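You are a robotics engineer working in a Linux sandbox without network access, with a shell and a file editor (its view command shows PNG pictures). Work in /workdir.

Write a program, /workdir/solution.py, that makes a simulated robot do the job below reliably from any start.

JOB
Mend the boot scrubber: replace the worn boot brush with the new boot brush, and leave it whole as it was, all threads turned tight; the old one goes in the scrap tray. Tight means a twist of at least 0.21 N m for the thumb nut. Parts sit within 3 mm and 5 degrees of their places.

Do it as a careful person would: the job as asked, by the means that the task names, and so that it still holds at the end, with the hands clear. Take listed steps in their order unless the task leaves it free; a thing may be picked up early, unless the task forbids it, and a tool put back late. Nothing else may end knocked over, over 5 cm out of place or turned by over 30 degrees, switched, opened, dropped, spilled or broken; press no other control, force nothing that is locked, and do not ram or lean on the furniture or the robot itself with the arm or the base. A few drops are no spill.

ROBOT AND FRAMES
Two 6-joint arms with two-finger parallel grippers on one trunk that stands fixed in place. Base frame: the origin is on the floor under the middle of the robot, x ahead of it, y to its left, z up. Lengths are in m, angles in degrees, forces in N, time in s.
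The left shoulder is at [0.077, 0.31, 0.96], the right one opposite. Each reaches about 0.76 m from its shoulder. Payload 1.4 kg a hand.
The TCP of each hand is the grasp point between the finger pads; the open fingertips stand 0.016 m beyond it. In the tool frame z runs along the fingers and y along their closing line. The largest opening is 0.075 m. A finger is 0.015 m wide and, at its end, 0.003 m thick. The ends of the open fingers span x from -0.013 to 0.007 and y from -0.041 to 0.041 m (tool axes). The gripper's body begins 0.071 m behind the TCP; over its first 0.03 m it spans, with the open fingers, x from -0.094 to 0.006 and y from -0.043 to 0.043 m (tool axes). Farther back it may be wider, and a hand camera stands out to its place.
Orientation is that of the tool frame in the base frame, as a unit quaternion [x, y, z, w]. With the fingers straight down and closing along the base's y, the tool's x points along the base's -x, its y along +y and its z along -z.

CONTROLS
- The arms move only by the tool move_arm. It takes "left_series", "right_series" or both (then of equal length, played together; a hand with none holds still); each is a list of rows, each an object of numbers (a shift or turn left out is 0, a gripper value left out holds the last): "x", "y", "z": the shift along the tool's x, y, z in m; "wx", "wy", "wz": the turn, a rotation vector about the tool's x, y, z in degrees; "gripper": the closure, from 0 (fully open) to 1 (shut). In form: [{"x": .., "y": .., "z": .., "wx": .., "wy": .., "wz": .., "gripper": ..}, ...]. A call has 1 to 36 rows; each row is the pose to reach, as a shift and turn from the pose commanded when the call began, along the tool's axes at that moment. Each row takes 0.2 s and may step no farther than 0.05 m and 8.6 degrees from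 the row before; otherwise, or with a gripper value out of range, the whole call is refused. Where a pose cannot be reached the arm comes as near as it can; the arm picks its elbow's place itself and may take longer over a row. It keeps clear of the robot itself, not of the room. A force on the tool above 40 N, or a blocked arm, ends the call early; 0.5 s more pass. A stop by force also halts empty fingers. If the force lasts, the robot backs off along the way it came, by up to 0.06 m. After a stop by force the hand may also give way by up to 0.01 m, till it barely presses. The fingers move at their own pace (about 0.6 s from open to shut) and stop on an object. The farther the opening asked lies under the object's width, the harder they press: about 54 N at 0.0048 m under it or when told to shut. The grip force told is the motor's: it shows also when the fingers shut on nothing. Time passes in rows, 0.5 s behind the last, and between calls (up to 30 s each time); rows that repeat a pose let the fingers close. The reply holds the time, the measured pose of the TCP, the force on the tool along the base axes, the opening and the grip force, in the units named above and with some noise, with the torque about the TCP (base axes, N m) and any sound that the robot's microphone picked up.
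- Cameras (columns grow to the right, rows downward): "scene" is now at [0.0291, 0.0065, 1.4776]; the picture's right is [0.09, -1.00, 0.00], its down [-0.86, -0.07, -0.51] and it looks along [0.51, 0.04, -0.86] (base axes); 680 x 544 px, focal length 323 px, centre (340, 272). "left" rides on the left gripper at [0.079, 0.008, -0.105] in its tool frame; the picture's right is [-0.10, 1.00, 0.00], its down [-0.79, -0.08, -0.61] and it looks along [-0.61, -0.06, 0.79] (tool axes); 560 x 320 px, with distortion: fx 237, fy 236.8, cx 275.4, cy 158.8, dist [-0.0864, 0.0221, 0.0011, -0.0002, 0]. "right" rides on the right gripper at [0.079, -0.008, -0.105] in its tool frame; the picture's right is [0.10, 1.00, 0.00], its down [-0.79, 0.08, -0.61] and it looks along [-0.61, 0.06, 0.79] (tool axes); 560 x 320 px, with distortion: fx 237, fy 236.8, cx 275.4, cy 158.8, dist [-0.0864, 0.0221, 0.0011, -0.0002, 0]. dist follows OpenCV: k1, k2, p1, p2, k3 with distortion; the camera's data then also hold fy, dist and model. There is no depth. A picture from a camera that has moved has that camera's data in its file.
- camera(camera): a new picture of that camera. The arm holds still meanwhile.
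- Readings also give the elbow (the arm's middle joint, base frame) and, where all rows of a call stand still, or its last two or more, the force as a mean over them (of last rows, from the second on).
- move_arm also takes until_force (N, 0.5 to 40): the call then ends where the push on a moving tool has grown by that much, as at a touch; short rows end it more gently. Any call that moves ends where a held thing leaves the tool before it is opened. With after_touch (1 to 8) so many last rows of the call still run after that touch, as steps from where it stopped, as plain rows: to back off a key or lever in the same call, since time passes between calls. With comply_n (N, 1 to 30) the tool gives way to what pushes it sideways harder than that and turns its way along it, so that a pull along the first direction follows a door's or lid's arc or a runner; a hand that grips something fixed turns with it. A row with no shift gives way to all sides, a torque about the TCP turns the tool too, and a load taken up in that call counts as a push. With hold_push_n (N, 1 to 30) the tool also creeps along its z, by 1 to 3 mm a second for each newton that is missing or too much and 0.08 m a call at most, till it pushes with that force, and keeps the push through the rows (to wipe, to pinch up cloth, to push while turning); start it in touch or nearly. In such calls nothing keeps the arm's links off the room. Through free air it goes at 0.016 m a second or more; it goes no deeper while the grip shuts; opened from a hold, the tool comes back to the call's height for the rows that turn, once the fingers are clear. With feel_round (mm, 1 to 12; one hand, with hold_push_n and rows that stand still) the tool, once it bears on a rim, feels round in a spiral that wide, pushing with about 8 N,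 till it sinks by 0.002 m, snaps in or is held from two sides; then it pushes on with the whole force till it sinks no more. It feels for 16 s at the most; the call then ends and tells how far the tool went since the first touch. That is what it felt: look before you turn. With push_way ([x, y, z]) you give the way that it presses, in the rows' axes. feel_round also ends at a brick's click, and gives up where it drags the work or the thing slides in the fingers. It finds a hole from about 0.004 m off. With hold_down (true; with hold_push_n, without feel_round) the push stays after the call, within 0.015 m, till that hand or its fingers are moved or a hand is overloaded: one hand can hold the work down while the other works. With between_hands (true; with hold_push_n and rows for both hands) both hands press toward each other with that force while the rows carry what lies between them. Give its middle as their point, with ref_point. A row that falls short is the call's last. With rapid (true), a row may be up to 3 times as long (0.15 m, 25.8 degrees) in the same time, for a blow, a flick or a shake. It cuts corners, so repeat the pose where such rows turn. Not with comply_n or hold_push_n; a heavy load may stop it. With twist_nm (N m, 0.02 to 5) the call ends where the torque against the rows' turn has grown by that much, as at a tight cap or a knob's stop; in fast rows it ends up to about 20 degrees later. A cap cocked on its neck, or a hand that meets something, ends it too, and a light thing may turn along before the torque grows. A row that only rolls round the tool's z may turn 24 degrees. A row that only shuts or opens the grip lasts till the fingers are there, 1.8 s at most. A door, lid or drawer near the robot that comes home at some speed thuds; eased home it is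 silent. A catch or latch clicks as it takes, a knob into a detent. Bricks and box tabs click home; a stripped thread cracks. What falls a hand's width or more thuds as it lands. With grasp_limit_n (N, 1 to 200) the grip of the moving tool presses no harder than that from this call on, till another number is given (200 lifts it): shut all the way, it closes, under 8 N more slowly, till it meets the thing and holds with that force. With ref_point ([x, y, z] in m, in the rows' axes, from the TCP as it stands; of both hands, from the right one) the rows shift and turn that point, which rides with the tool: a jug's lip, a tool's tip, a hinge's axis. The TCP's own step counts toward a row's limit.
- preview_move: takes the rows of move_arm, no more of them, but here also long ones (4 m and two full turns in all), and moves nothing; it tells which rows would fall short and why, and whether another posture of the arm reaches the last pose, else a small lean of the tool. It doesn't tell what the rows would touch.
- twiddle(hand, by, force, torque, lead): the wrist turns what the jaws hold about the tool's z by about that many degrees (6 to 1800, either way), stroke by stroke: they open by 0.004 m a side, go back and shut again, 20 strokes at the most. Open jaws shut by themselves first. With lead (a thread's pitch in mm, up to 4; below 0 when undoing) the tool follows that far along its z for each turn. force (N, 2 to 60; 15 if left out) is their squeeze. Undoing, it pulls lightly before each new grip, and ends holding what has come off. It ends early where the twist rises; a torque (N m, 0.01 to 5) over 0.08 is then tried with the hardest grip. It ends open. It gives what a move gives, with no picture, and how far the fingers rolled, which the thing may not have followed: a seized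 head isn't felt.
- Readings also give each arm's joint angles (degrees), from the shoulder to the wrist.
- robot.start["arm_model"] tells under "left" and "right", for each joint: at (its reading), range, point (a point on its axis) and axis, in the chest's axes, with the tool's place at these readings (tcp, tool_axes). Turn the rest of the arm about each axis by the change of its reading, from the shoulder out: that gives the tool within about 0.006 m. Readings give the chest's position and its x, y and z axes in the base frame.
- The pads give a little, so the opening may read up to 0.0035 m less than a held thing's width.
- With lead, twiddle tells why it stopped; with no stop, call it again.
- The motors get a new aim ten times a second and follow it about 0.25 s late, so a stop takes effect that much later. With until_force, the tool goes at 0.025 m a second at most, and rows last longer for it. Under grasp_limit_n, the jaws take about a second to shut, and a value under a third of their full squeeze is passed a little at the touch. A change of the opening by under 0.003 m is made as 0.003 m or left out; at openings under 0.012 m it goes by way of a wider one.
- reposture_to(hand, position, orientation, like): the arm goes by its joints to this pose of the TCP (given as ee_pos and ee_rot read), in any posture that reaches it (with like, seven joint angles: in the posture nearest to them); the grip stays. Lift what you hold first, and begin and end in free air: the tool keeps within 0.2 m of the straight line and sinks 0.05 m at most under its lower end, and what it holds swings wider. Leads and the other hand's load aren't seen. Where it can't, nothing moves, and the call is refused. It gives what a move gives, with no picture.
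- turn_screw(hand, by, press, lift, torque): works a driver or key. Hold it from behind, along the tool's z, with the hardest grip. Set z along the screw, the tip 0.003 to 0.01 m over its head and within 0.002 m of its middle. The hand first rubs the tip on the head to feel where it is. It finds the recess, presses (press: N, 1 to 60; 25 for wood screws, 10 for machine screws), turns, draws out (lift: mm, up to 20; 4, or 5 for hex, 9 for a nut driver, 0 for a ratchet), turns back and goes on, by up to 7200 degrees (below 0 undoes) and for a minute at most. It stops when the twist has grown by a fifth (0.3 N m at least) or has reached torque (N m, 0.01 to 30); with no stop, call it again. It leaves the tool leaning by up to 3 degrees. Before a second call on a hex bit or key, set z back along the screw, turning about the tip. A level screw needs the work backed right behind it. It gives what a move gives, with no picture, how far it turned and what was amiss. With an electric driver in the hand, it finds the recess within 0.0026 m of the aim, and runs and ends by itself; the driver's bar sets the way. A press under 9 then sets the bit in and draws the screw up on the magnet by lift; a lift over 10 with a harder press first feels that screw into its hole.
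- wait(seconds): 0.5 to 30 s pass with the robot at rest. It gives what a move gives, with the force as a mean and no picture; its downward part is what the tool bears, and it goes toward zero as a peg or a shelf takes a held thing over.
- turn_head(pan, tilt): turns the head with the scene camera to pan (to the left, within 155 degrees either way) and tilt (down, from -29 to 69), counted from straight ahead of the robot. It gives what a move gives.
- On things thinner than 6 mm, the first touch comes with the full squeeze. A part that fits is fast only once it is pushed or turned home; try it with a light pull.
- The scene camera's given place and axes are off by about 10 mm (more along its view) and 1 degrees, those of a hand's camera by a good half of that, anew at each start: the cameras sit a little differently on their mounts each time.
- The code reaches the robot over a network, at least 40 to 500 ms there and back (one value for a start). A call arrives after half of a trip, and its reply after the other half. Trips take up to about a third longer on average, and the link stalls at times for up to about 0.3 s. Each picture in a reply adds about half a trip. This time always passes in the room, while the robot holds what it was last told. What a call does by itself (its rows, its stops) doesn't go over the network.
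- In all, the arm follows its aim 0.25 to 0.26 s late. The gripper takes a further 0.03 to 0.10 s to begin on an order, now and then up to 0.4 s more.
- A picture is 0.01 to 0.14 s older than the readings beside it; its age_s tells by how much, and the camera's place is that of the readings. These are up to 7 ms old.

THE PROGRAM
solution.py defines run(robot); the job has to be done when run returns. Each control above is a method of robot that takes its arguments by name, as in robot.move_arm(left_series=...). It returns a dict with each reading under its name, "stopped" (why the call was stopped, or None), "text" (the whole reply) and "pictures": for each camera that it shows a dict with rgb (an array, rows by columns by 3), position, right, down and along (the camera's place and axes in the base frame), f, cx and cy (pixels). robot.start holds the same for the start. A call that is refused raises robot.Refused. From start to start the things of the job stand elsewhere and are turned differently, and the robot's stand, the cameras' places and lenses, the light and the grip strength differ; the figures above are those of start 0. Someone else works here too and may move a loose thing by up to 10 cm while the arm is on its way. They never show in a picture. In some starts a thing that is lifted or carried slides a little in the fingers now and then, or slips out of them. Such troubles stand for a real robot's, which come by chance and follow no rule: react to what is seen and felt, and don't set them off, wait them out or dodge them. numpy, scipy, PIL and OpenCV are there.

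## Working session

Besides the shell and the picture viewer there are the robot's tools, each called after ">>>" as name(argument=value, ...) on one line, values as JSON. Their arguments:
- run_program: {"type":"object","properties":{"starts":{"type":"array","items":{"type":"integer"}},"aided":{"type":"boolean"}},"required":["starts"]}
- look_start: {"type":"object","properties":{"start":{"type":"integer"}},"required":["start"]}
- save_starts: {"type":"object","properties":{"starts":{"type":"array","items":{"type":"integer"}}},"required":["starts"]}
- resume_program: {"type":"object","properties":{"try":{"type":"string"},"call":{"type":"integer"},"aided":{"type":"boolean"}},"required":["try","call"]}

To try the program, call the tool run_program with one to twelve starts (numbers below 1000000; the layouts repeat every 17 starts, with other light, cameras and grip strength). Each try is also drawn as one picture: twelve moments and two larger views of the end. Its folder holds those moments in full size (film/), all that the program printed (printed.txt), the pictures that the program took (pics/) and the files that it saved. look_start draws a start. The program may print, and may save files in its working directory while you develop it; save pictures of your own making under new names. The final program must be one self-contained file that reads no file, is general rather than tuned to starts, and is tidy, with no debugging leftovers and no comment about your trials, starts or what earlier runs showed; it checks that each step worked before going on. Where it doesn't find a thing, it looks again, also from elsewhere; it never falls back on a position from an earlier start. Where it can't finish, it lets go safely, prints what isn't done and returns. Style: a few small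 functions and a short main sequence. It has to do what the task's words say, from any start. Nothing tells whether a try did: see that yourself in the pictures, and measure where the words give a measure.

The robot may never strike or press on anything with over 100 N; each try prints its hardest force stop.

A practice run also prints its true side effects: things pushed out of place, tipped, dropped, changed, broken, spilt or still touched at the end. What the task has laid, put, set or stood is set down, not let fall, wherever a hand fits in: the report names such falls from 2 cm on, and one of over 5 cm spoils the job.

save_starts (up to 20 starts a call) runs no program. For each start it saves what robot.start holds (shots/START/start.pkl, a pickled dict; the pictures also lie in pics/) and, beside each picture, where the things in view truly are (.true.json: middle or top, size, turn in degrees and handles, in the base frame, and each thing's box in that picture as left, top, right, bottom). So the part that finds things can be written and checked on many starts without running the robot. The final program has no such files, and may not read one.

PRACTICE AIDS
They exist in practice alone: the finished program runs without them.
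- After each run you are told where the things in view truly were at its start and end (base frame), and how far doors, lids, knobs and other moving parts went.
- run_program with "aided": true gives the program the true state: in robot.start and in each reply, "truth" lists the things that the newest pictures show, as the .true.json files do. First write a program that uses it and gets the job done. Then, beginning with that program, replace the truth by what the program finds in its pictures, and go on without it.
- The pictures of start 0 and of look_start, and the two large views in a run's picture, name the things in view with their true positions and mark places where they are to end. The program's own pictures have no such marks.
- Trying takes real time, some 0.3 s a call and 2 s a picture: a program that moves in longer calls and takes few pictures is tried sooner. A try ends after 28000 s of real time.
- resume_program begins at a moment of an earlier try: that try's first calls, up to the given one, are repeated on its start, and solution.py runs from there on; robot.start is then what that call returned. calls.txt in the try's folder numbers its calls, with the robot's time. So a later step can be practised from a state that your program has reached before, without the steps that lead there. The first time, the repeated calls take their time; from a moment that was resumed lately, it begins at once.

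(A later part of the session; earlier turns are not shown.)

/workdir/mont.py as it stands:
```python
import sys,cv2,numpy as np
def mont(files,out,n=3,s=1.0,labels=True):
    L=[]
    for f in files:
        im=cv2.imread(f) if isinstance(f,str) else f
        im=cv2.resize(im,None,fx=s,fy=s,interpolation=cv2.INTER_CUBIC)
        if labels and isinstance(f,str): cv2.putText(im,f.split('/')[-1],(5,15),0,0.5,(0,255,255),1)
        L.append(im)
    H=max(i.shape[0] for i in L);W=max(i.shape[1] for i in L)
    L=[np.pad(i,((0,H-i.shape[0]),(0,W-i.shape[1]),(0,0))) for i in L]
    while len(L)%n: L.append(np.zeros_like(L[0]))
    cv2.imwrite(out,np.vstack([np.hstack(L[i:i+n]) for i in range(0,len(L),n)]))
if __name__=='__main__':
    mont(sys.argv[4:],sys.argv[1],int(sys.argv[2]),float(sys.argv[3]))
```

View /workdir/tmp/m.png

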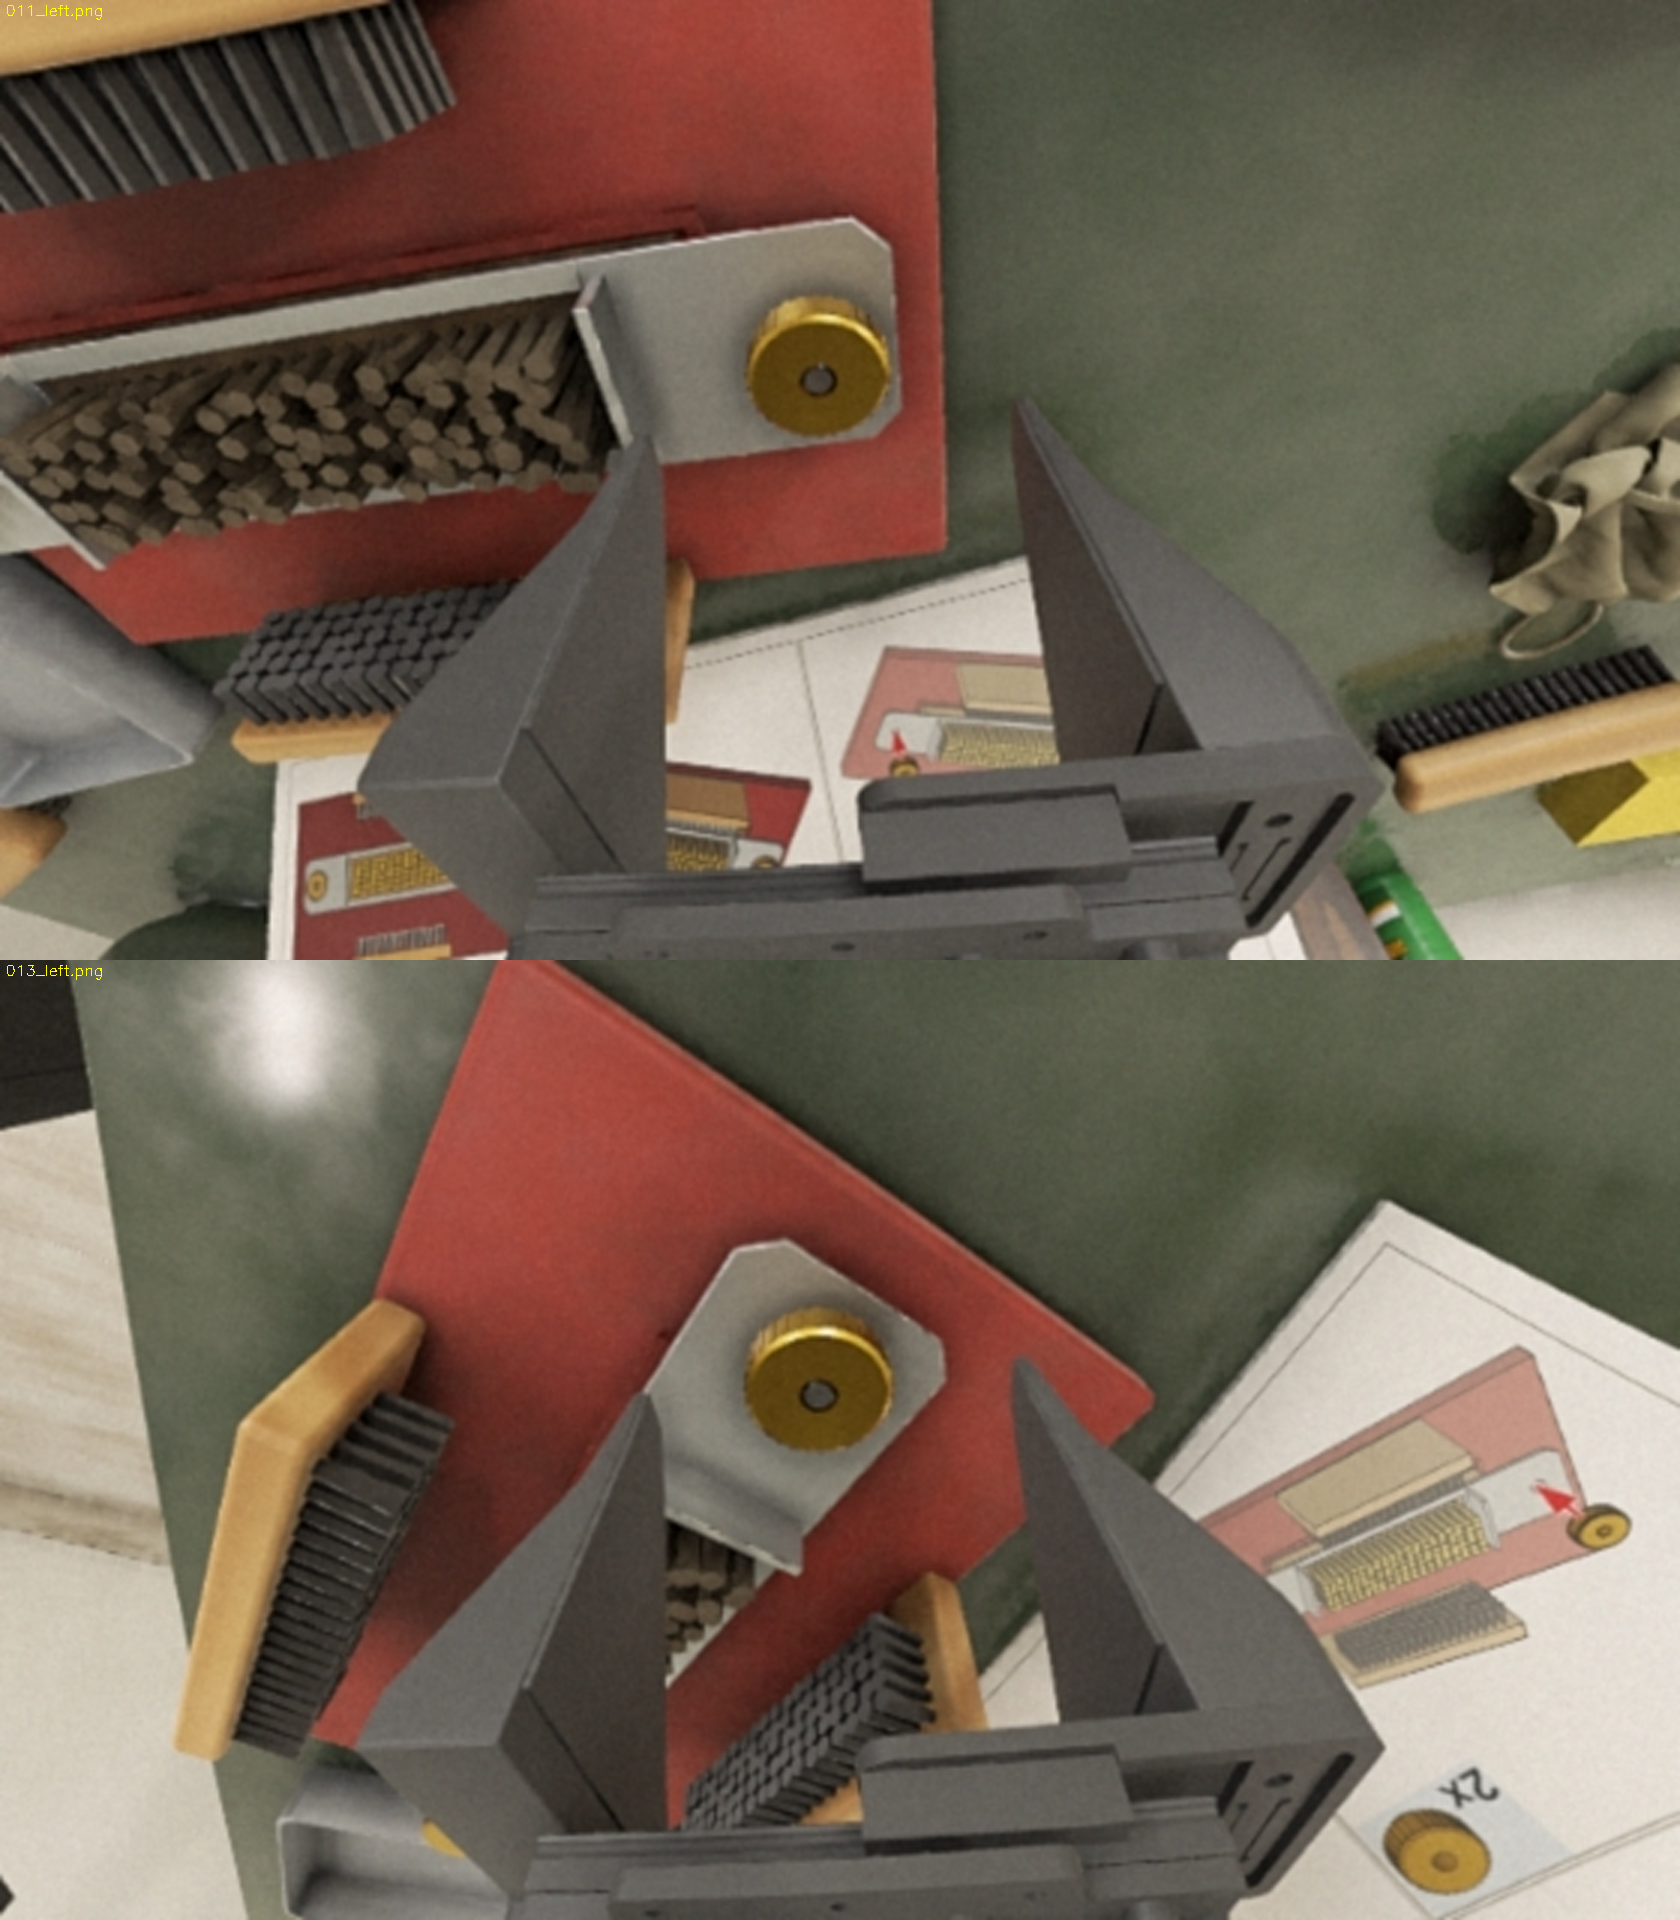

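```bash
cd /workdir; cat > kin.py <<'EOF'
import numpy as np,pickle
from scipy.spatial.transform import Rotation as Rot
from scipy.optimize import least_squares
DOWN = np.array([[-1,0,0],[0,1,0],[0,0,-1.]])
def down(yaw=0, pitch=0):
    return Rot.from_euler('z',yaw,degrees=True).as_matrix()@Rot.from_euler('y',pitch,degrees=True).as_matrix()@DOWN
IDX=[0,1,3,4,5,6]
class Arm:
    def __init__(s,start,h):
        m=start['arm_model'][h]; s.at=np.array(m['at'])[IDX]; s.rng=np.array(m['range'])[IDX]
        s.pt=np.array(m['point'])[IDX]+start['chest position']; s.ax=np.array(m['axis'])[IDX]; s.ax/=np.linalg.norm(s.ax,axis=1)[:,None]
        s.p=np.array(m['tcp'])+start['chest position']; s.R=Rot.from_matrix(np.array(m['tool_axes']).T).as_matrix()
    def fk(s,q):
        p,R=s.p,s.R
        Ms=Rot.from_rotvec(s.ax*np.radians(q-s.at)[:,None]).as_matrix()
        for i in range(5,-1,-1):
            p=Ms[i]@(p-s.pt[i])+s.pt[i]; R=Ms[i]@R
        return p,R
    def ik(s,p,R,q0=None):
        def f(q):
            a,B=s.fk(q); return np.r_[(a-p)*1000,Rot.from_matrix(B@R.T).as_rotvec(degrees=True)*3]
        q0=np.clip(s.at if q0 is None else q0,s.rng[:,0]+.1,s.rng[:,1]-.1)
        r=least_squares(f,q0,bounds=(s.rng[:,0],s.rng[:,1]))
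        return r.x,np.linalg.norm(r.fun)
if __name__=='__main__':
    st=pickle.load(open('shots/0/start.pkl','rb'))
    A=Arm(st,'left')
    print(A.fk(np.array([38.6, 52.5, 46.9, 79.3, 90.0, -64.0])))
    # max radial reach straight down
    for yaw in [0,30,60,90,110]:
        out=[]
        for z in [0.80,0.82,0.84,0.86,0.88,0.9,0.93,0.96,1.0]:
            q=None;r=0.3
            while True:
                q1,e=A.ik(np.array([0.06+r,0.3,z]),down(yaw),q)
                if e>0.5: break
                q=q1;r+=0.005
            out.append(round(r-0.005,3))
        print(yaw,out,np.round(q))
    for pitch in [-5,-10,-20]:
        out=[]
        for z in [0.80,0.82,0.84,0.86,0.88,0.9,0.93,0.96,1.0]:
            q=None;r=0.3
            while True:
                q1,e=A.ik(np.array([0.06+r,0.3,z]),down(0,pitch),q)
                if e>0.5: break
                q=q1;r+=0.005
            out.append(round(r-0.005,3))
        print('pitch',pitch,out,np.round(q))
    import json
    for s in range(17):
        seen={}
        for c in ['scene','left','right']:
            for t in json.load(open(f'shots/{s}/pics/000_{c}.true.json'))['things']:
                seen[(t['name'],tuple(t.get('centre',t.get('top'))))]=t
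        o=[]
        for k in sorted(seen):
            if k[0] in('thumb nut','scrubber base','new boot brush','scrap tray'):
                o.append('%s L%.3f R%.3f'%(k[0][:7],np.hypot(k[1][0]-.06,k[1][1]-.3),np.hypot(k[1][0]-.06,k[1][1]+.3)))
        print(s,' | '.join(o))
EOF
python3 kin.py
```

```text
(array([0.44985313, 0.03949949, 0.8992289 ]), array([[ 0.21820633,  0.97574034,  0.01779852],
       [ 0.97585138, -0.21797161, -0.01422897],
       [-0.01000421,  0.02047356, -0.99974034]]))
0 [0.485, 0.48, 0.475, 0.47, 0.46, 0.45, 0.435, 0.405, 0.355] [ 0. 30. 62. 88. 90.  0.]
30 [0.49, 0.485, 0.48, 0.475, 0.465, 0.455, 0.44, 0.41, 0.36] [-3. 30. 62. 88. 90. 27.]
60 [0.505, 0.5, 0.495, 0.49, 0.485, 0.475, 0.455, 0.425, 0.375] [-5. 30. 62. 88. 90. 55.]
90 [0.525, 0.525, 0.52, 0.51, 0.505, 0.495, 0.475, 0.45, 0.395] [-6. 30. 63. 88. 90. 84.]
110 [0.54, 0.54, 0.535, 0.525, 0.52, 0.51, 0.49, 0.465, 0.41] [ -6.  29.  63.  88.  90. 104.]
pitch -5 [0.505, 0.5, 0.495, 0.49, 0.485, 0.475, 0.46, 0.44, 0.395] [ 0. 36. 52. 87. 90.  0.]
pitch -10 [0.525, 0.52, 0.52, 0.515, 0.505, 0.5, 0.485, 0.47, 0.435] [ 0. 44. 38. 88. 90.  0.]
pitch -20 [0.57, 0.565, 0.56, 0.555, 0.55, 0.545, 0.53, 0.515, 0.495] [ 0. 56. 16. 88. 90.  0.]
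0 new boo L0.364 R0.709 | scrap t L0.706 R0.382 | scrubbe L0.502 R0.465 | thumb n L0.573 R0.382 | thumb n L0.454 R0.564
1 new boo L0.342 R0.769 | scrap t L0.560 R0.318 | scrubbe L0.325 R0.457 | thumb n L0.411 R0.350 | thumb n L0.269 R0.571
2 new boo L0.380 R0.793 | scrap t L0.586 R0.327 | scrubbe L0.387 R0.535 | thumb n L0.458 R0.443 | thumb n L0.347 R0.638
3 new boo L0.452 R0.729 | scrap t L0.699 R0.372 | scrubbe L0.483 R0.504 | thumb n L0.415 R0.586 | thumb n L0.571 R0.443
4 new boo L0.504 R0.805 | scrap t L0.722 R0.414 | scrubbe L0.505 R0.576 | thumb n L0.558 R0.489 | thumb n L0.480 R0.675
5 new boo L0.408 R0.808 | scrap t L0.625 R0.414 | scrubbe L0.419 R0.543 | thumb n L0.475 R0.443 | thumb n L0.397 R0.651
6 new boo L0.286 R0.645 | scrap t L0.636 R0.331 | scrubbe L0.423 R0.480 | thumb n L0.498 R0.389 | thumb n L0.375 R0.584
7 new boo L0.448 R0.784 | scrap t L0.624 R0.366 | scrubbe L0.461 R0.530 | thumb n L0.396 R0.612 | thumb n L0.547 R0.467
8 new boo L0.408 R0.751 | scrap t L0.691 R0.418 | scrubbe L0.524 R0.564 | thumb n L0.587 R0.488 | thumb n L0.488 R0.656
9 new boo L0.427 R0.741 | scrap t L0.706 R0.380 | scrubbe L0.497 R0.447 | thumb n L0.576 R0.369 | thumb n L0.440 R0.542
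10 new boo L0.305 R0.720 | scrap t L0.575 R0.325 | scrubbe L0.371 R0.500 | thumb n L0.447 R0.404 | thumb n L0.325 R0.606
11 new boo L0.412 R0.733 | scrap t L0.741 R0.367 | scrubbe L0.485 R0.468 | thumb n L0.408 R0.548 | thumb n L0.579 R0.411
12 new boo L0.399 R0.758 | scrap t L0.684 R0.366 | scrubbe L0.467 R0.499 | thumb n L0.534 R0.411 | thumb n L0.426 R0.600
13 new boo L0.438 R0.728 | scrap t L0.682 R0.405 | scrubbe L0.530 R0.554 | thumb n L0.460 R0.621 | thumb n L0.618 R0.509
14 new boo L0.308 R0.598 | scrap t L0.698 R0.304 | scrubbe L0.444 R0.370 | thumb n L0.335 R0.446 | thumb n L0.560 R0.327
15 new boo L0.466 R0.821 | scrap t L0.683 R0.477 | scrubbe L0.498 R0.647 | thumb n L0.523 R0.546 | thumb n L0.504 R0.755
16 new boo L0.359 R0.578 | scrap t L0.715 R0.311 | scrubbe L0.505 R0.396 | thumb n L0.586 R0.316 | thumb n L0.445 R0.494
```

```bash
cd /workdir; cat > lib0.py <<'EOF'
import numpy as np, pickle, cv2
from scipy.spatial.transform import Rotation as Rot
DOWN = np.diag([-1.,1,-1])
def rot(v): return cv2.Rodrigues(np.asarray(v,float))[0]
def rotvec(R): return Rot.from_matrix(R).as_rotvec()
def Rz(d): return rot([0,0,np.radians(d)])
def Ry(d): return rot([0,np.radians(d),0])
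def Rx(d): return rot([np.radians(d),0,0])
def T(R=np.eye(3),p=(0,0,0)):
    M=np.eye(4); M[:3,:3]=R; M[:3,3]=p; return M
inv=np.linalg.inv
def down(yaw=0,pitch=0): return Rz(yaw)@Ry(pitch)@DOWN
IDX=[0,1,3,4,5,6]
class Kin:
    def __init__(s,start,h):
        m=start['arm_model'][h]; s.at=np.radians(m['at'])[IDX]; s.rng=np.radians(m['range'])[IDX]
        s.pt=np.array(m['point'])[IDX]+start['chest position']; s.ax=np.array(m['axis'])[IDX]; s.ax/=np.linalg.norm(s.ax,axis=1)[:,None]
        s.T0=T(Rot.from_matrix(np.array(m['tool_axes']).T).as_matrix(),np.array(m['tcp'])+start['chest position'])
    def fkj(s,q):
        M=np.eye(4); A=np.zeros((6,3)); P=np.zeros((6,3))
        for i in range(6):
            A[i]=M[:3,:3]@s.ax[i]; P[i]=M[:3,:3]@s.pt[i]+M[:3,3]
            R=rot(s.ax[i]*(q[i]-s.at[i])); M=M@T(R,s.pt[i]-R@s.pt[i])
        M=M@s.T0
        return M,np.vstack([np.cross(A,M[:3,3]-P).T,A.T])
    def fk(s,q): return s.fkj(q)[0]
    def ik(s,G,q=None,n=40):
        q=(s.at if q is None else q).copy(); W=np.array([1,1,1,.2,.2,.2])
        for _ in range(n):
            M,J=s.fkj(q); e=np.r_[G[:3,3]-M[:3,3],rotvec(G[:3,:3]@M[:3,:3].T)]*W
            if np.abs(e).max()<1e-5: break
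            J=J*W[:,None]; d=np.linalg.solve(J.T@J+1e-5*np.eye(6),J.T@e)
            q+=d*min(1,0.4/np.abs(d).max())
        return q,np.linalg.norm(e)
    def margin(s,q): return np.degrees(np.minimum(q-s.rng[:,0],s.rng[:,1]-q).min())
def read_pose(r,h): return T(Rot.from_quat(r[h+'_ee_rot']).as_matrix(),r[h+'_ee_pos'])
def read_q(r,h): return np.radians(r[h+'_joint angles'])[IDX]
def rows_for(C,poses):
    out=[]
    for G in poses:
        D=inv(C)@G
        out.append(dict(zip(['x','y','z','wx','wy','wz'],map(float,np.r_[D[:3,3],np.degrees(rotvec(D[:3,:3]))]))))
    return out
EOF
cat > solution.py <<'EOF'
import sys; sys.path.insert(0,'/workdir')
from lib0 import *
def run(robot):
    LOG=[]; rng=np.random.default_rng(1)
    K={h:Kin(robot.start,h) for h in ('left','right')}
    C={h:read_pose(robot.start,h) for h in K}; Q={h:read_q(robot.start,h) for h in K}
    S=[t for t in robot.start['truth'] if t['name']=='scrubber base'][0]
    B=T(Rz(S['yaw']),S['centre'][:2]+[0.78])
    def goq(h,q,shot=True):
        k=K[h]; q0=Q[h]; n=2
        while True:
            P=[C[h]]+[k.fk(q0+(q-q0)*(i+1)/n) for i in range(n)]
            if all(np.linalg.norm(a[:3,3]-b[:3,3])<0.035 and np.linalg.norm(rotvec(a[:3,:3].T@b[:3,:3]))<0.13 for a,b in zip(P,P[1:])): break
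            n+=1
        if min(p[2,3] for p in P)<0.88 and h=='x': return
        r=robot.move_arm(**{h+'_series':rows_for(C[h],P[1:])})
        C[h]=P[-1]; Q[h]=q
        e=dict(h=h,q0=q0,qc=q,C=C[h],r=r)
        print(h,'dq',np.round(np.degrees(q-q0),1),'res',np.round(np.degrees(q-read_q(r,h)),2),np.round((C[h][:3,3]-r[h+'_ee_pos'])*1000,1),r[h+'_ft_force'],r['stopped'])
        if shot: e['pic']=robot.camera(camera=h)['pictures'][h]
        LOG.append(e)
    def park(h):
        q,_=K[h].ik(T(down(),[0.25,0.42 if h=='left' else -0.42,0.98]),Q[h]); goq(h,q,False)
    park('left'); park('right')
    LOG.append(dict(h='scene',pic=robot.camera(camera='scene')['pictures']['scene']))
    for h in K:
        n=0
        while n<28:
            sgn=-1 if h=='left' else 1
            p=B@np.array([sgn*rng.uniform(-0.03,0.2),rng.uniform(-0.15,0.02),rng.uniform(0.125,0.18),1])
            sh=np.array([0.06,-0.3*sgn]); az=np.degrees(np.arctan2(*(p[:2]-sh)[::-1]))
            R=Rz(az)@Ry(rng.uniform(-45,5))@Rz(rng.uniform(-70,70))@DOWN
            q,e=K[h].ik(T(R,p[:3]),Q[h])
            if e>1e-4 or K[h].margin(q)<3: continue
            if min(K[h].fk(Q[h]+(q-Q[h])*t)[2,3] for t in np.linspace(0,1,9))<0.9: continue
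            goq(h,q); n+=1
        for j in (1,2,3):
            for d in [0.5]*5+[-0.5]*6:
                q=Q[h].copy(); q[j]-=np.radians(d); goq(h,q,False)
        park(h)
    pickle.dump(dict(log=LOG,start=robot.start,B=B),open('log.pkl','wb'))
EOF
```

```text
(no output)
```

>>> run_program(starts=[10], aided=true)

```text
start 10: the program ran to its end; ended at 214 s after 183 calls; force stops 0; side effects: none; picture: runs/003_start10/film.png
truly, at the start (base frame, m): scrubber base middle [0.368, 0.094, 0.819], turned -93.0 degrees; new boot brush middle [0.36, 0.354, 0.802], turned 12.0 degrees; scraper frame middle [0.368, 0.094, 0.828], turned -93.0 degrees; thumb nut middle [0.375, 0.218, 0.828], turned -93.0 degrees; thumb nut middle [0.361, -0.031, 0.828], turned -93.0 degrees; worn boot brush middle [0.368, 0.094, 0.818], turned -93.0 degrees; scrap top [0.365, -0.188, 0.784], turned -93.0 degrees; scrap tray middle [0.365, -0.188, 0.795], turned -93.0 degrees; middle bench drawer middle [0.406, 0.32, 0.662], slid to 0.0 (shut 0.0, open 0.33); scrubber leaflet middle [0.634, 0.021, 0.913], turned -92.0 degrees; right bench drawer middle [0.406, -0.187, 0.662], slid to 0.0 (shut 0.0, open 0.33); olive duster middle [0.606, 0.434, 0.793], its own corners [[0.668, 0.496, 0.781], [0.55, 0.475, 0.782], [0.549, 0.404, 0.782], [0.67, 0.398, 0.782]], 36% lying open
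truly, at the end (base frame, m): scrubber base middle [0.368, 0.094, 0.819], turned -93.0 degrees; new boot brush middle [0.36, 0.354, 0.802], turned 12.0 degrees; scraper frame middle [0.368, 0.094, 0.828], turned -93.0 degrees; thumb nut middle [0.375, 0.218, 0.828], turned -93.0 degrees; thumb nut middle [0.361, -0.031, 0.828], turned -93.0 degrees; worn boot brush middle [0.368, 0.094, 0.818], turned -93.0 degrees; scrap top [0.365, -0.188, 0.784], turned -93.0 degrees; scrap tray middle [0.365, -0.188, 0.795], turned -93.0 degrees; sole brush middle [0.55, -0.38, 0.797], turned -70.0 degrees; olive duster middle [0.606, 0.434, 0.793], its own corners [[0.668, 0.496, 0.781], [0.55, 0.475, 0.782], [0.549, 0.404, 0.782], [0.67, 0.398, 0.782]], 36% lying open; left small cupboard door middle [0.774, 0.159, 1.002], turned to 0.0 degrees (shut 0.0, open 112.0); right bench drawer middle [0.406, -0.187, 0.662], slid to 0.0 (shut 0.0, open 0.33); scrubber leaflet middle [0.634, 0.021, 0.913], turned -92.0 degrees
truly, parts that move: middle bench drawer slides from 0 (shut) to 330 (open) mm: 0 at the start, 0 to 0 on the way, 0 at the end; right bench drawer slides from 0 (shut) to 330 (open) mm: 0 at the start, 0 to 0 on the way, 0 at the end; left small cupboard door turns from 0 (shut) to 112 (open) degrees: 0 at the start, 0 to 0 on the way, 0 at the end; right small cupboard door turns from 0 (shut) to 112 (open) degrees: 0 at the start, 0 to 0 on the way, 0 at the end
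dq [ 0.   0.  -0.5  0.   0.   0. ] res [ 0.08  0.26 -0.27  0.06 -0.07 -0.15] [ 0.2  1.2 -0.2] [-3.9, -4.3, -1.8] None
right dq [ 0.   0.  -0.5  0.   0.   0. ] res [-0.02  0.26 -0.37  0.06 -0.07 -0.15] [0.9 1.1 0.3] [-0.5, -1.9, -1.0] None
right dq [ 0.   0.  -0.5  0.   0.   0. ] res [-0.02  0.26 -0.57 -0.04 -0.07 -0.25] [1.6 1.9 1.1] [-0.6, -1.5, -1.0] None
right dq [0.  0.  0.5 0.  0.  0. ] res [-0.02  0.26 -0.07 -0.04 -0.07 -0.15] [ 0.3  0.3 -1.5] [0.6, -0.1, 0.3] None
right dq [0.  0.  0.5 0.  0.  0. ] res [-0.12  0.26  0.43 -0.14 -0.07 -0.25] [-0.2 -1.1 -3.8] [1.7, 1.5, 1.0] None
right dq [0.  0.  0.5 0.  0.  0. ] res [-0.02  0.16  0.53 -0.04 -0.07 -0.25] [-1.4 -2.1 -4.2] [-1.4, -2.7, -1.4] None
right dq [0.  0.  0.5 0.  0.  0. ] res [-0.12  0.26  0.43 -0.04 -0.07 -0.15] [-0.8 -1.7 -4.1] [3.1, 3.8, 2.3] None
right dq [0.  0.  0.5 0.  0.  0. ] res [-0.02  0.26  0.23 -0.04 -0.07 -0.15] [-0.6 -0.9 -2.9] [0.4, 0.0, 1.1] None
right dq [0.  0.  0.5 0.  0.  0. ] res [-0.12  0.26  0.13  0.06 -0.07 -0.15] [-0.2 -0.9 -2.2] [0.3, -0.9, 0.6] None
right dq [ 0.   0.   0.  -0.5  0.   0. ] res [-0.02  0.26  0.13 -0.44 -0.07 -0.15] [ 0.6  1.  -2. ] [0.0, -1.4, 0.0] None
right dq [ 0.   0.   0.  -0.5  0.   0. ] res [ 0.08  0.26  0.13 -0.54 -0.07 -0.15] [ 0.6  1.6 -1.9] [-0.3, 0.3, 0.5] None
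right dq [ 0.   0.   0.  -0.5  0.   0. ] res [-0.02  0.26  0.23 -0.74 -0.07 -0.15] [ 1.2  1.8 -2.2] [-0.7, -1.0, -0.1] None
right dq [ 0.   0.   0.  -0.5  0.   0. ] res [-0.02  0.26  0.23 -0.84 -0.07 -0.25] [ 1.6  2.  -1.9] [-1.5, -0.6, 0.0] None
right dq [ 0.   0.   0.  -0.5  0.   0. ] res [-0.02  0.16  0.23 -0.74 -0.07 -0.25] [ 1.   1.8 -2. ] [-2.2, -2.4, -0.8] None
right dq [0.  0.  0.  0.5 0.  0. ] res [-0.02  0.26  0.23  0.06 -0.07 -0.25] [-0.4 -1.  -2.8] [1.3, 1.0, 0.9] None
right dq [0.  0.  0.  0.5 0.  0. ] res [ 0.08  0.16  0.23  0.26 -0.07 -0.15] [-1.8 -1.4 -2.6] [-1.9, -1.8, -0.8] None
right dq [0.  0.  0.  0.5 0.  0. ] res [-0.02  0.26  0.23 -0.04 -0.17 -0.15] [-0.8 -0.6 -2.8] [-2.1, -2.0, -1.9] None
right dq [0.  0.  0.  0.5 0.  0. ] res [-0.12  0.26  0.23  0.26 -0.17 -0.15] [-1.  -1.9 -2.6] [-0.6, -1.8, -0.3] None
right dq [0.  0.  0.  0.5 0.  0. ] res [ 0.18  0.16  0.23  0.46  0.03 -0.15] [-2.6 -1.7 -2.6] [-4.3, -4.0, -0.3] None
right dq [0.  0.  0.  0.5 0.  0. ] res [-0.02  0.26  0.13  0.56 -0.07 -0.15] [-1.5 -3.  -2.8] [0.7, 0.8, 0.2] None
right dq [-81.5 -31.4  27.8  22.2   0.4 -36.7] res [-0.45 -0.41 -0.41  1.02 -0.1  -0.44] [-3.1 -0.5  3.4] [2.3, 1.2, -0.1] None
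```

```bash
cd /workdir; sed -n 1,66p runs/003_start10/printed.txt | sed 's/ None//; s/  */ /g'; python3 mont.py tmp/m.png 4 0.88 $(ls runs/003_start10/pics/*left.png | tail -n +2)
```

```text
left dq [-38.1 -8.4 16.5 -7.7 0.4 -38.1] res [ 0.04 -1. 1.18 -0.59 -0.3 -0.05] [-2.3 -2.2 -1.5] [3.9, 0.7, 1.7]
right dq [-73.8 -25. 37.4 -12. 0.2 -73.5] res [-0.65 -1.11 0.99 -0.38 -0.5 -0.84] [-3.5 0. -0. ] [3.9, -1.1, 1.1]
left dq [ 50.2 30.6 -22.2 -6. -0.1 3.7] res [-0.19 0.01 0.08 -0.47 0.28 -0.1 ] [ 1.9 0.9 -0.7] [-5.6, 2.9, -1.9]
left dq [ 9.2 -25.3 30.2 -24.7 2.4 -35.3] res [ 0.23 -1.08 0.67 -0.36 0.6 -0.33] [-0.5 0.5 3.2] [3.4, -1.5, 1.3]
left dq [-15.1 -0.2 -0.8 12.7 -1.9 35.3] res [-0.34 -0.34 -0.61 0.47 -0.21 0.59] [ 1.3 -0. 3.9] [0.7, -1.5, -1.2]
left dq [ 25.6 -38.3 32. -22.6 4.5 -2.6] res [ 0.65 -0.57 0.62 -0.77 0.43 -0.25] [-0.1 -1.4 -0.1] [1.7, -0.9, 2.0]
left dq [-36.5 33.7 -28.3 33. -4.3 81.8] res [-0.1 0.76 -0.86 0.38 -0.27 0.58] [ 2.9 -0.9 1.1] [-4.2, -0.3, -1.4]
left dq [ -4.4 -25.9 29.9 -44.3 -8.1 0. ] res [-0.08 -0.39 0.89 -1.21 -0.12 0.3 ] [ 0.2 -0.2 -1.3] [1.8, -1.0, 1.7]
left dq [ 26.4 18.8 -26.4 37.7 7.2 -42.8] res [ 0.32 0.53 -0.72 0.52 0.39 -0.36] [ 0.9 -0.3 1.3] [-2.1, 1.9, -2.4]
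left dq [ -6.3 -29. 21.2 -7.3 6.3 -59.1] res [ 0.45 -0.26 0.58 -0.76 0.62 0.03] [ 1.2 -0.2 -1. ] [-1.3, -0.9, 1.0]
left dq [-13.3 28.3 -14.7 -24.2 -9.8 87.7] res [-0.31 0.3 -0.69 -0.71 -0.39 0.6 ] [ 6.2 -0.9 4. ] [-4.5, -1.2, -1.6]
left dq [ 7.2 -16. 11.2 -0.7 -1.6 -3.8] res [ 0.28 -1.5 1. -0.28 -0.51 -0.61] [-4.2 -1.1 0.6] [2.7, 0.4, 2.1]
left dq [ 4. 37.7 -33.6 28.3 5.9 -75.7] res [ 0.24 0.66 -0.79 0.56 0.24 -0.56] [ 1.7 -0.8 0.2] [-3.0, 1.5, 0.9]
left dq [ 16.1 19.5 -35.4 19.6 -0.4 34.4] res [ 0.24 0.97 -1.32 0.77 0.01 0.38] [ 0.5 -2.6 -0.9] [-5.9, 5.0, -3.0]
left dq [ 1.9 -41.5 52.3 -18.5 -1.2 42.8] res [ 0.8 -0.57 0.74 -1.1 -0.12 1.06] [-1.7 -4.3 -1. ] [2.4, -2.6, 1.3]
left dq [-6.5 7.5 -6.3 3.1 0.5 17. ] res [-0.4 0.61 -0.6 0.29 0.18 0.59] [3.1 0.2 0.2] [-5.3, 2.5, -2.8]
left dq [ 6.1 -1.4 -1. -16.8 -0.1 -45.5] res [ 0.02 -0.64 -0.27 -0.86 -0.09 -0.34] [ 3.7 -3.2 5.8] [-1.2, 0.2, -1.7]
left dq [ -2.9 24.7 -29.8 25.4 0.4 37.7] res [-0.39 0.63 -0.62 0.44 0.15 0.39] [ 2.4 1.4 -0.6] [-5.1, 3.0, -3.1]
left dq [-25.6 -57.9 57.6 -29.9 -6.3 -11.9] res [-0.49 -0.14 0.19 -0.51 -0.57 -0.34] [1.3 0.3 0.4] [2.4, -0.2, 2.9]
left dq [ 30.9 45.4 -30.3 -7.5 8.1 -59.3] res [ 0.48 1.08 -1.77 0.07 0.44 -0.42] [ 5.6 -6.4 3.2] [-2.2, 2.0, 0.9]
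left dq [ -8.3 -59.3 43. -1.6 6.7 -2.2] res [ 0.6 -0.32 1.32 -1.92 0.86 0.19] [ 2.1 -0.8 -3. ] [0.2, -2.5, 3.0]
left dq [ -2.4 24.2 -19.5 13.6 -11.3 50. ] res [ -1.77 18.47 -15.16 10.58 -9.02 38.52] [ -9.9 -50. 13.2] [-1.4, 1.1, -2.5]
left dq [-17.3 17.4 -16.7 11.9 1.5 11.4] res [-19.09 35.82 -31.86 22.44 -7.54 49.96] [48. 0.5 26.1] [-1.9, 0.4, -2.5]
left dq [ 23.8 28.5 -21.5 11.1 1.3 -68.3] res [-35.84 34.21 -54.91 36.58 -33.56 16.9 ] [ 86.3 -30.2 37.9] [1.0, 1.6, 0.6]
left dq [ 4.4 -21.9 23. -12.7 -0.2 54.9] res [-31.5 12.28 -32.03 24.12 -33.74 71.75] [ 5.7 -45.4 41.6] [1.0, -0.6, 0.8]
left dq [ 3. 8.5 -11. -2.4 0.7 -28.6] res [-28.45 20.74 -43.06 21.76 -33.03 43.18] [ 55.6 -77.5 50.7] [0.6, -0.1, 1.6]
left dq [-23.8 -9.1 7.7 -13.6 0.3 -0.9] res [-30.67 15.24 -21.12 16.83 -18.61 50.66] [49.3 67. -7.7] [-2.0, 0.9, -2.5]
left dq [ 25.6 -24.9 26.1 -5.2 2.6 -14.5] res [ 18.26 27.06 -19.17 -3.76 5.83 90.75] [-19.5 -81.6 11. ] [-0.5, -2.5, 0.3]
left dq [-18.1 37.1 -44. 31.3 -3.7 56.4] res [-35.35 19.58 -33.7 21.67 -36.76 36.15] [ 69.8 -15. 31.9] [-0.5, 5.3, -1.4]
left dq [-14.4 -8.6 9.6 -5.3 0.6 -35.6] res [-34.56 16. -18.21 19.39 -30.41 42.14] [ 6.6 59.4 -30.5] [0.6, -1.9, -0.5]
left dq [ 0. -0.5 0. 0. 0. 0. ] res [-34.36 16.2 -18.01 19.59 -29.91 42.64] [ 5.9 60.1 -31.8] [-2.1, 1.2, -2.8]
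left dq [ 0. -0.5 0. 0. 0. 0. ] res [-34.36 16. -17.91 19.59 -29.81 42.84] [ 5.7 60.8 -32. ] [-0.1, -1.5, -1.4]
left dq [ 0. -0.5 0. 0. 0. 0. ] res [-34.26 16.7 -17.81 19.49 -29.11 43.14] [ 6.6 61.4 -33.7] [-1.8, 1.2, -3.7]
left dq [ 0. -0.5 0. 0. 0. 0. ] res [-34.56 16.5 -17.81 18.99 -29.21 43.14] [ 8. 61.4 -32.6] [1.4, -2.4, 0.6]
left dq [ 0. -0.5 0. 0. 0. 0. ] res [-34.46 16.6 -17.71 18.99 -28.71 43.14] [ 8.7 61.7 -32.4] [0.7, -0.9, -0.8]
left dq [0. 0.5 0. 0. 0. 0. ] res [-34.56 17.1 -17.71 18.99 -28.71 43.14] [ 8.8 62.1 -34.5] [0.4, 1.4, -1.7]
left dq [0. 0.5 0. 0. 0. 0. ] res [-34.46 17. -17.61 18.99 -28.81 42.94] [ 8.2 62.4 -34.9] [-1.9, 2.7, -2.2]
left dq [0. 0.5 0. 0. 0. 0. ] res [-34.36 17.1 -17.61 18.99 -29.21 42.94] [ 7.4 61. -36.2] [-1.8, 2.9, -2.5]
left dq [0. 0.5 0. 0. 0. 0. ] res [-34.36 17. -17.61 19.19 -29.21 42.94] [ 6.7 61.2 -35.9] [-0.4, 0.4, -0.6]
left dq [0. 0.5 0. 0. 0. 0. ] res [-34.06 17. -17.61 19.29 -29.21 42.94] [ 5.5 61. -36.1] [-0.3, 0.9, -1.4]
left dq [0. 0.5 0. 0. 0. 0. ] res [-33.76 16.7 -17.61 19.49 -29.41 42.84] [ 4.2 59.6 -35.2] [-0.9, 1.9, -0.1]
left dq [ 0. 0. -0.5 0. 0. 0. ] res [-34.06 16.6 -18.01 19.49 -29.81 42.44] [ 6.4 60. -34.2] [-0.2, 0.4, -0.8]
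left dq [ 0. 0. -0.5 0. 0. 0. ] res [-34.16 16.7 -18.41 19.49 -29.81 42.44] [ 8.5 60.3 -32.7] [0.8, 0.3, -1.6]
left dq [ 0. 0. -0.5 0. 0. 0. ] res [-34.76 16.6 -18.51 19.49 -29.81 42.34] [ 11.2 64. -32.1] [0.7, 2.1, -1.2]
left dq [ 0. 0. -0.5 0. 0. 0. ] res [-35.16 16.6 -18.71 19.49 -29.81 42.04] [ 13.8 66.1 -31.8] [0.3, -0.1, -1.5]
left dq [ 0. 0. -0.5 0. 0. 0. ] res [-35.76 16.6 -18.71 19.49 -29.81 41.74] [ 16.1 69.8 -31.8] [-2.0, 2.6, -3.5]
left dq [0. 0. 0.5 0. 0. 0. ] res [-35.56 16.6 -18.21 19.49 -29.81 41.74] [ 13.5 69.4 -34.2] [-0.8, 0.8, -0.9]
left dq [0. 0. 0.5 0. 0. 0. ] res [-35.16 16.6 -17.71 19.49 -29.71 42.14] [ 10.2 68.2 -36.6] [-0.7, 0.0, 0.4]
left dq [0. 0. 0.5 0. 0. 0. ] res [-34.96 16.7 -17.31 19.49 -29.81 42.24] [ 7.5 67.2 -38.6] [0.8, -3.2, 2.0]
left dq [0. 0. 0.5 0. 0. 0. ] res [-34.46 16.7 -17.31 19.59 -29.81 42.34] [ 4.9 64.3 -38.4] [-1.0, -1.1, 1.2]
left dq [0. 0. 0.5 0. 0. 0. ] res [-33.86 16.7 -17.01 19.69 -29.81 42.54] [ 2.1 62. -39.7] [-0.1, -0.7, 1.9]
left dq [0. 0. 0.5 0. 0. 0. ] res [-33.56 16.7 -16.81 19.79 -29.81 42.64] [ -0.7 60. -40.4] [-0.5, -1.3, 0.7]
left dq [ 0. 0. 0. -0.5 0. 0. ] res [-33.66 16.4 -16.81 19.59 -29.81 42.74] [ 0.6 60.7 -39.5] [0.8, -1.7, 1.6]
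left dq [ 0. 0. 0. -0.5 0. 0. ] res [-33.56 16.4 -16.81 19.29 -29.81 42.74] [ 1.9 60.8 -40. ] [-0.2, 0.1, -0.2]
left dq [ 0. 0. 0. -0.5 0. 0. ] res [-33.66 16.4 -16.91 19.29 -29.61 43.14] [ 3.2 61.7 -40. ] [1.0, -0.8, 1.8]
left dq [ 0. 0. 0. -0.5 0. 0. ] res [-33.66 16.4 -16.91 19.39 -29.51 43.24] [ 4.2 63.1 -40.5] [-0.7, -0.3, 1.1]
left dq [ 0. 0. 0. -0.5 0. 0. ] res [-33.86 16.4 -16.91 19.29 -29.41 43.14] [ 6. 64.5 -40.9] [1.0, 0.1, 0.2]
left dq [0. 0. 0. 0.5 0. 0. ] res [-33.56 16.4 -16.91 19.69 -29.11 43.54] [ 3.5 64.5 -40.7] [1.3, -1.7, 0.7]
left dq [0. 0. 0. 0.5 0. 0. ] res [-33.46 16.5 -16.91 20.19 -29.11 43.64] [ 1.3 64.2 -40.5] [0.0, -2.0, 0.7]
left dq [0. 0. 0. 0.5 0. 0. ] res [-33.16 16.4 -16.91 20.59 -29.11 43.64] [ -1.2 63.2 -40.2] [-0.1, -1.2, 0.5]
left dq [0. 0. 0. 0.5 0. 0. ] res [-33.36 16.5 -17.11 20.79 -29.61 43.54] [ -2.3 62. -39.7] [1.2, -1.8, 1.7]
left dq [0. 0. 0. 0.5 0. 0. ] res [-33.26 16.4 -17.11 20.59 -29.61 43.54] [ -2.8 60. -38.8] [0.7, -0.6, 1.2]
left dq [0. 0. 0. 0.5 0. 0. ] res [-33.16 16.4 -17.11 20.89 -29.81 43.14] [ -4.4 59.6 -38.6] [0.1, -0.2, 0.5]
left dq [-39.6 -2.9 -2.8 14.7 0. -27.2] res [-42.86 6.6 15.08 14.61 -22.1 29.35] [-147.5 114.6 -143.6] [-1.7, -0.5, -1.3]
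right dq [ 86.7 24.1 -8.3 -54.2 0.1 26.4] res [ 0.25 0.13 0.08 -0.77 -0.04 0.02] [-1.1 3. -0.4] [-0.5, 0.6, 0.1]
right dq [-14.9 -21.6 14. 27.3 -2.1 43.8] res [-0.32 -0.84 0.9 0.42 -0.27 0.6 ] [-3.9 -4.3 -0.2] [0.8, 0.8, -0.6]
```

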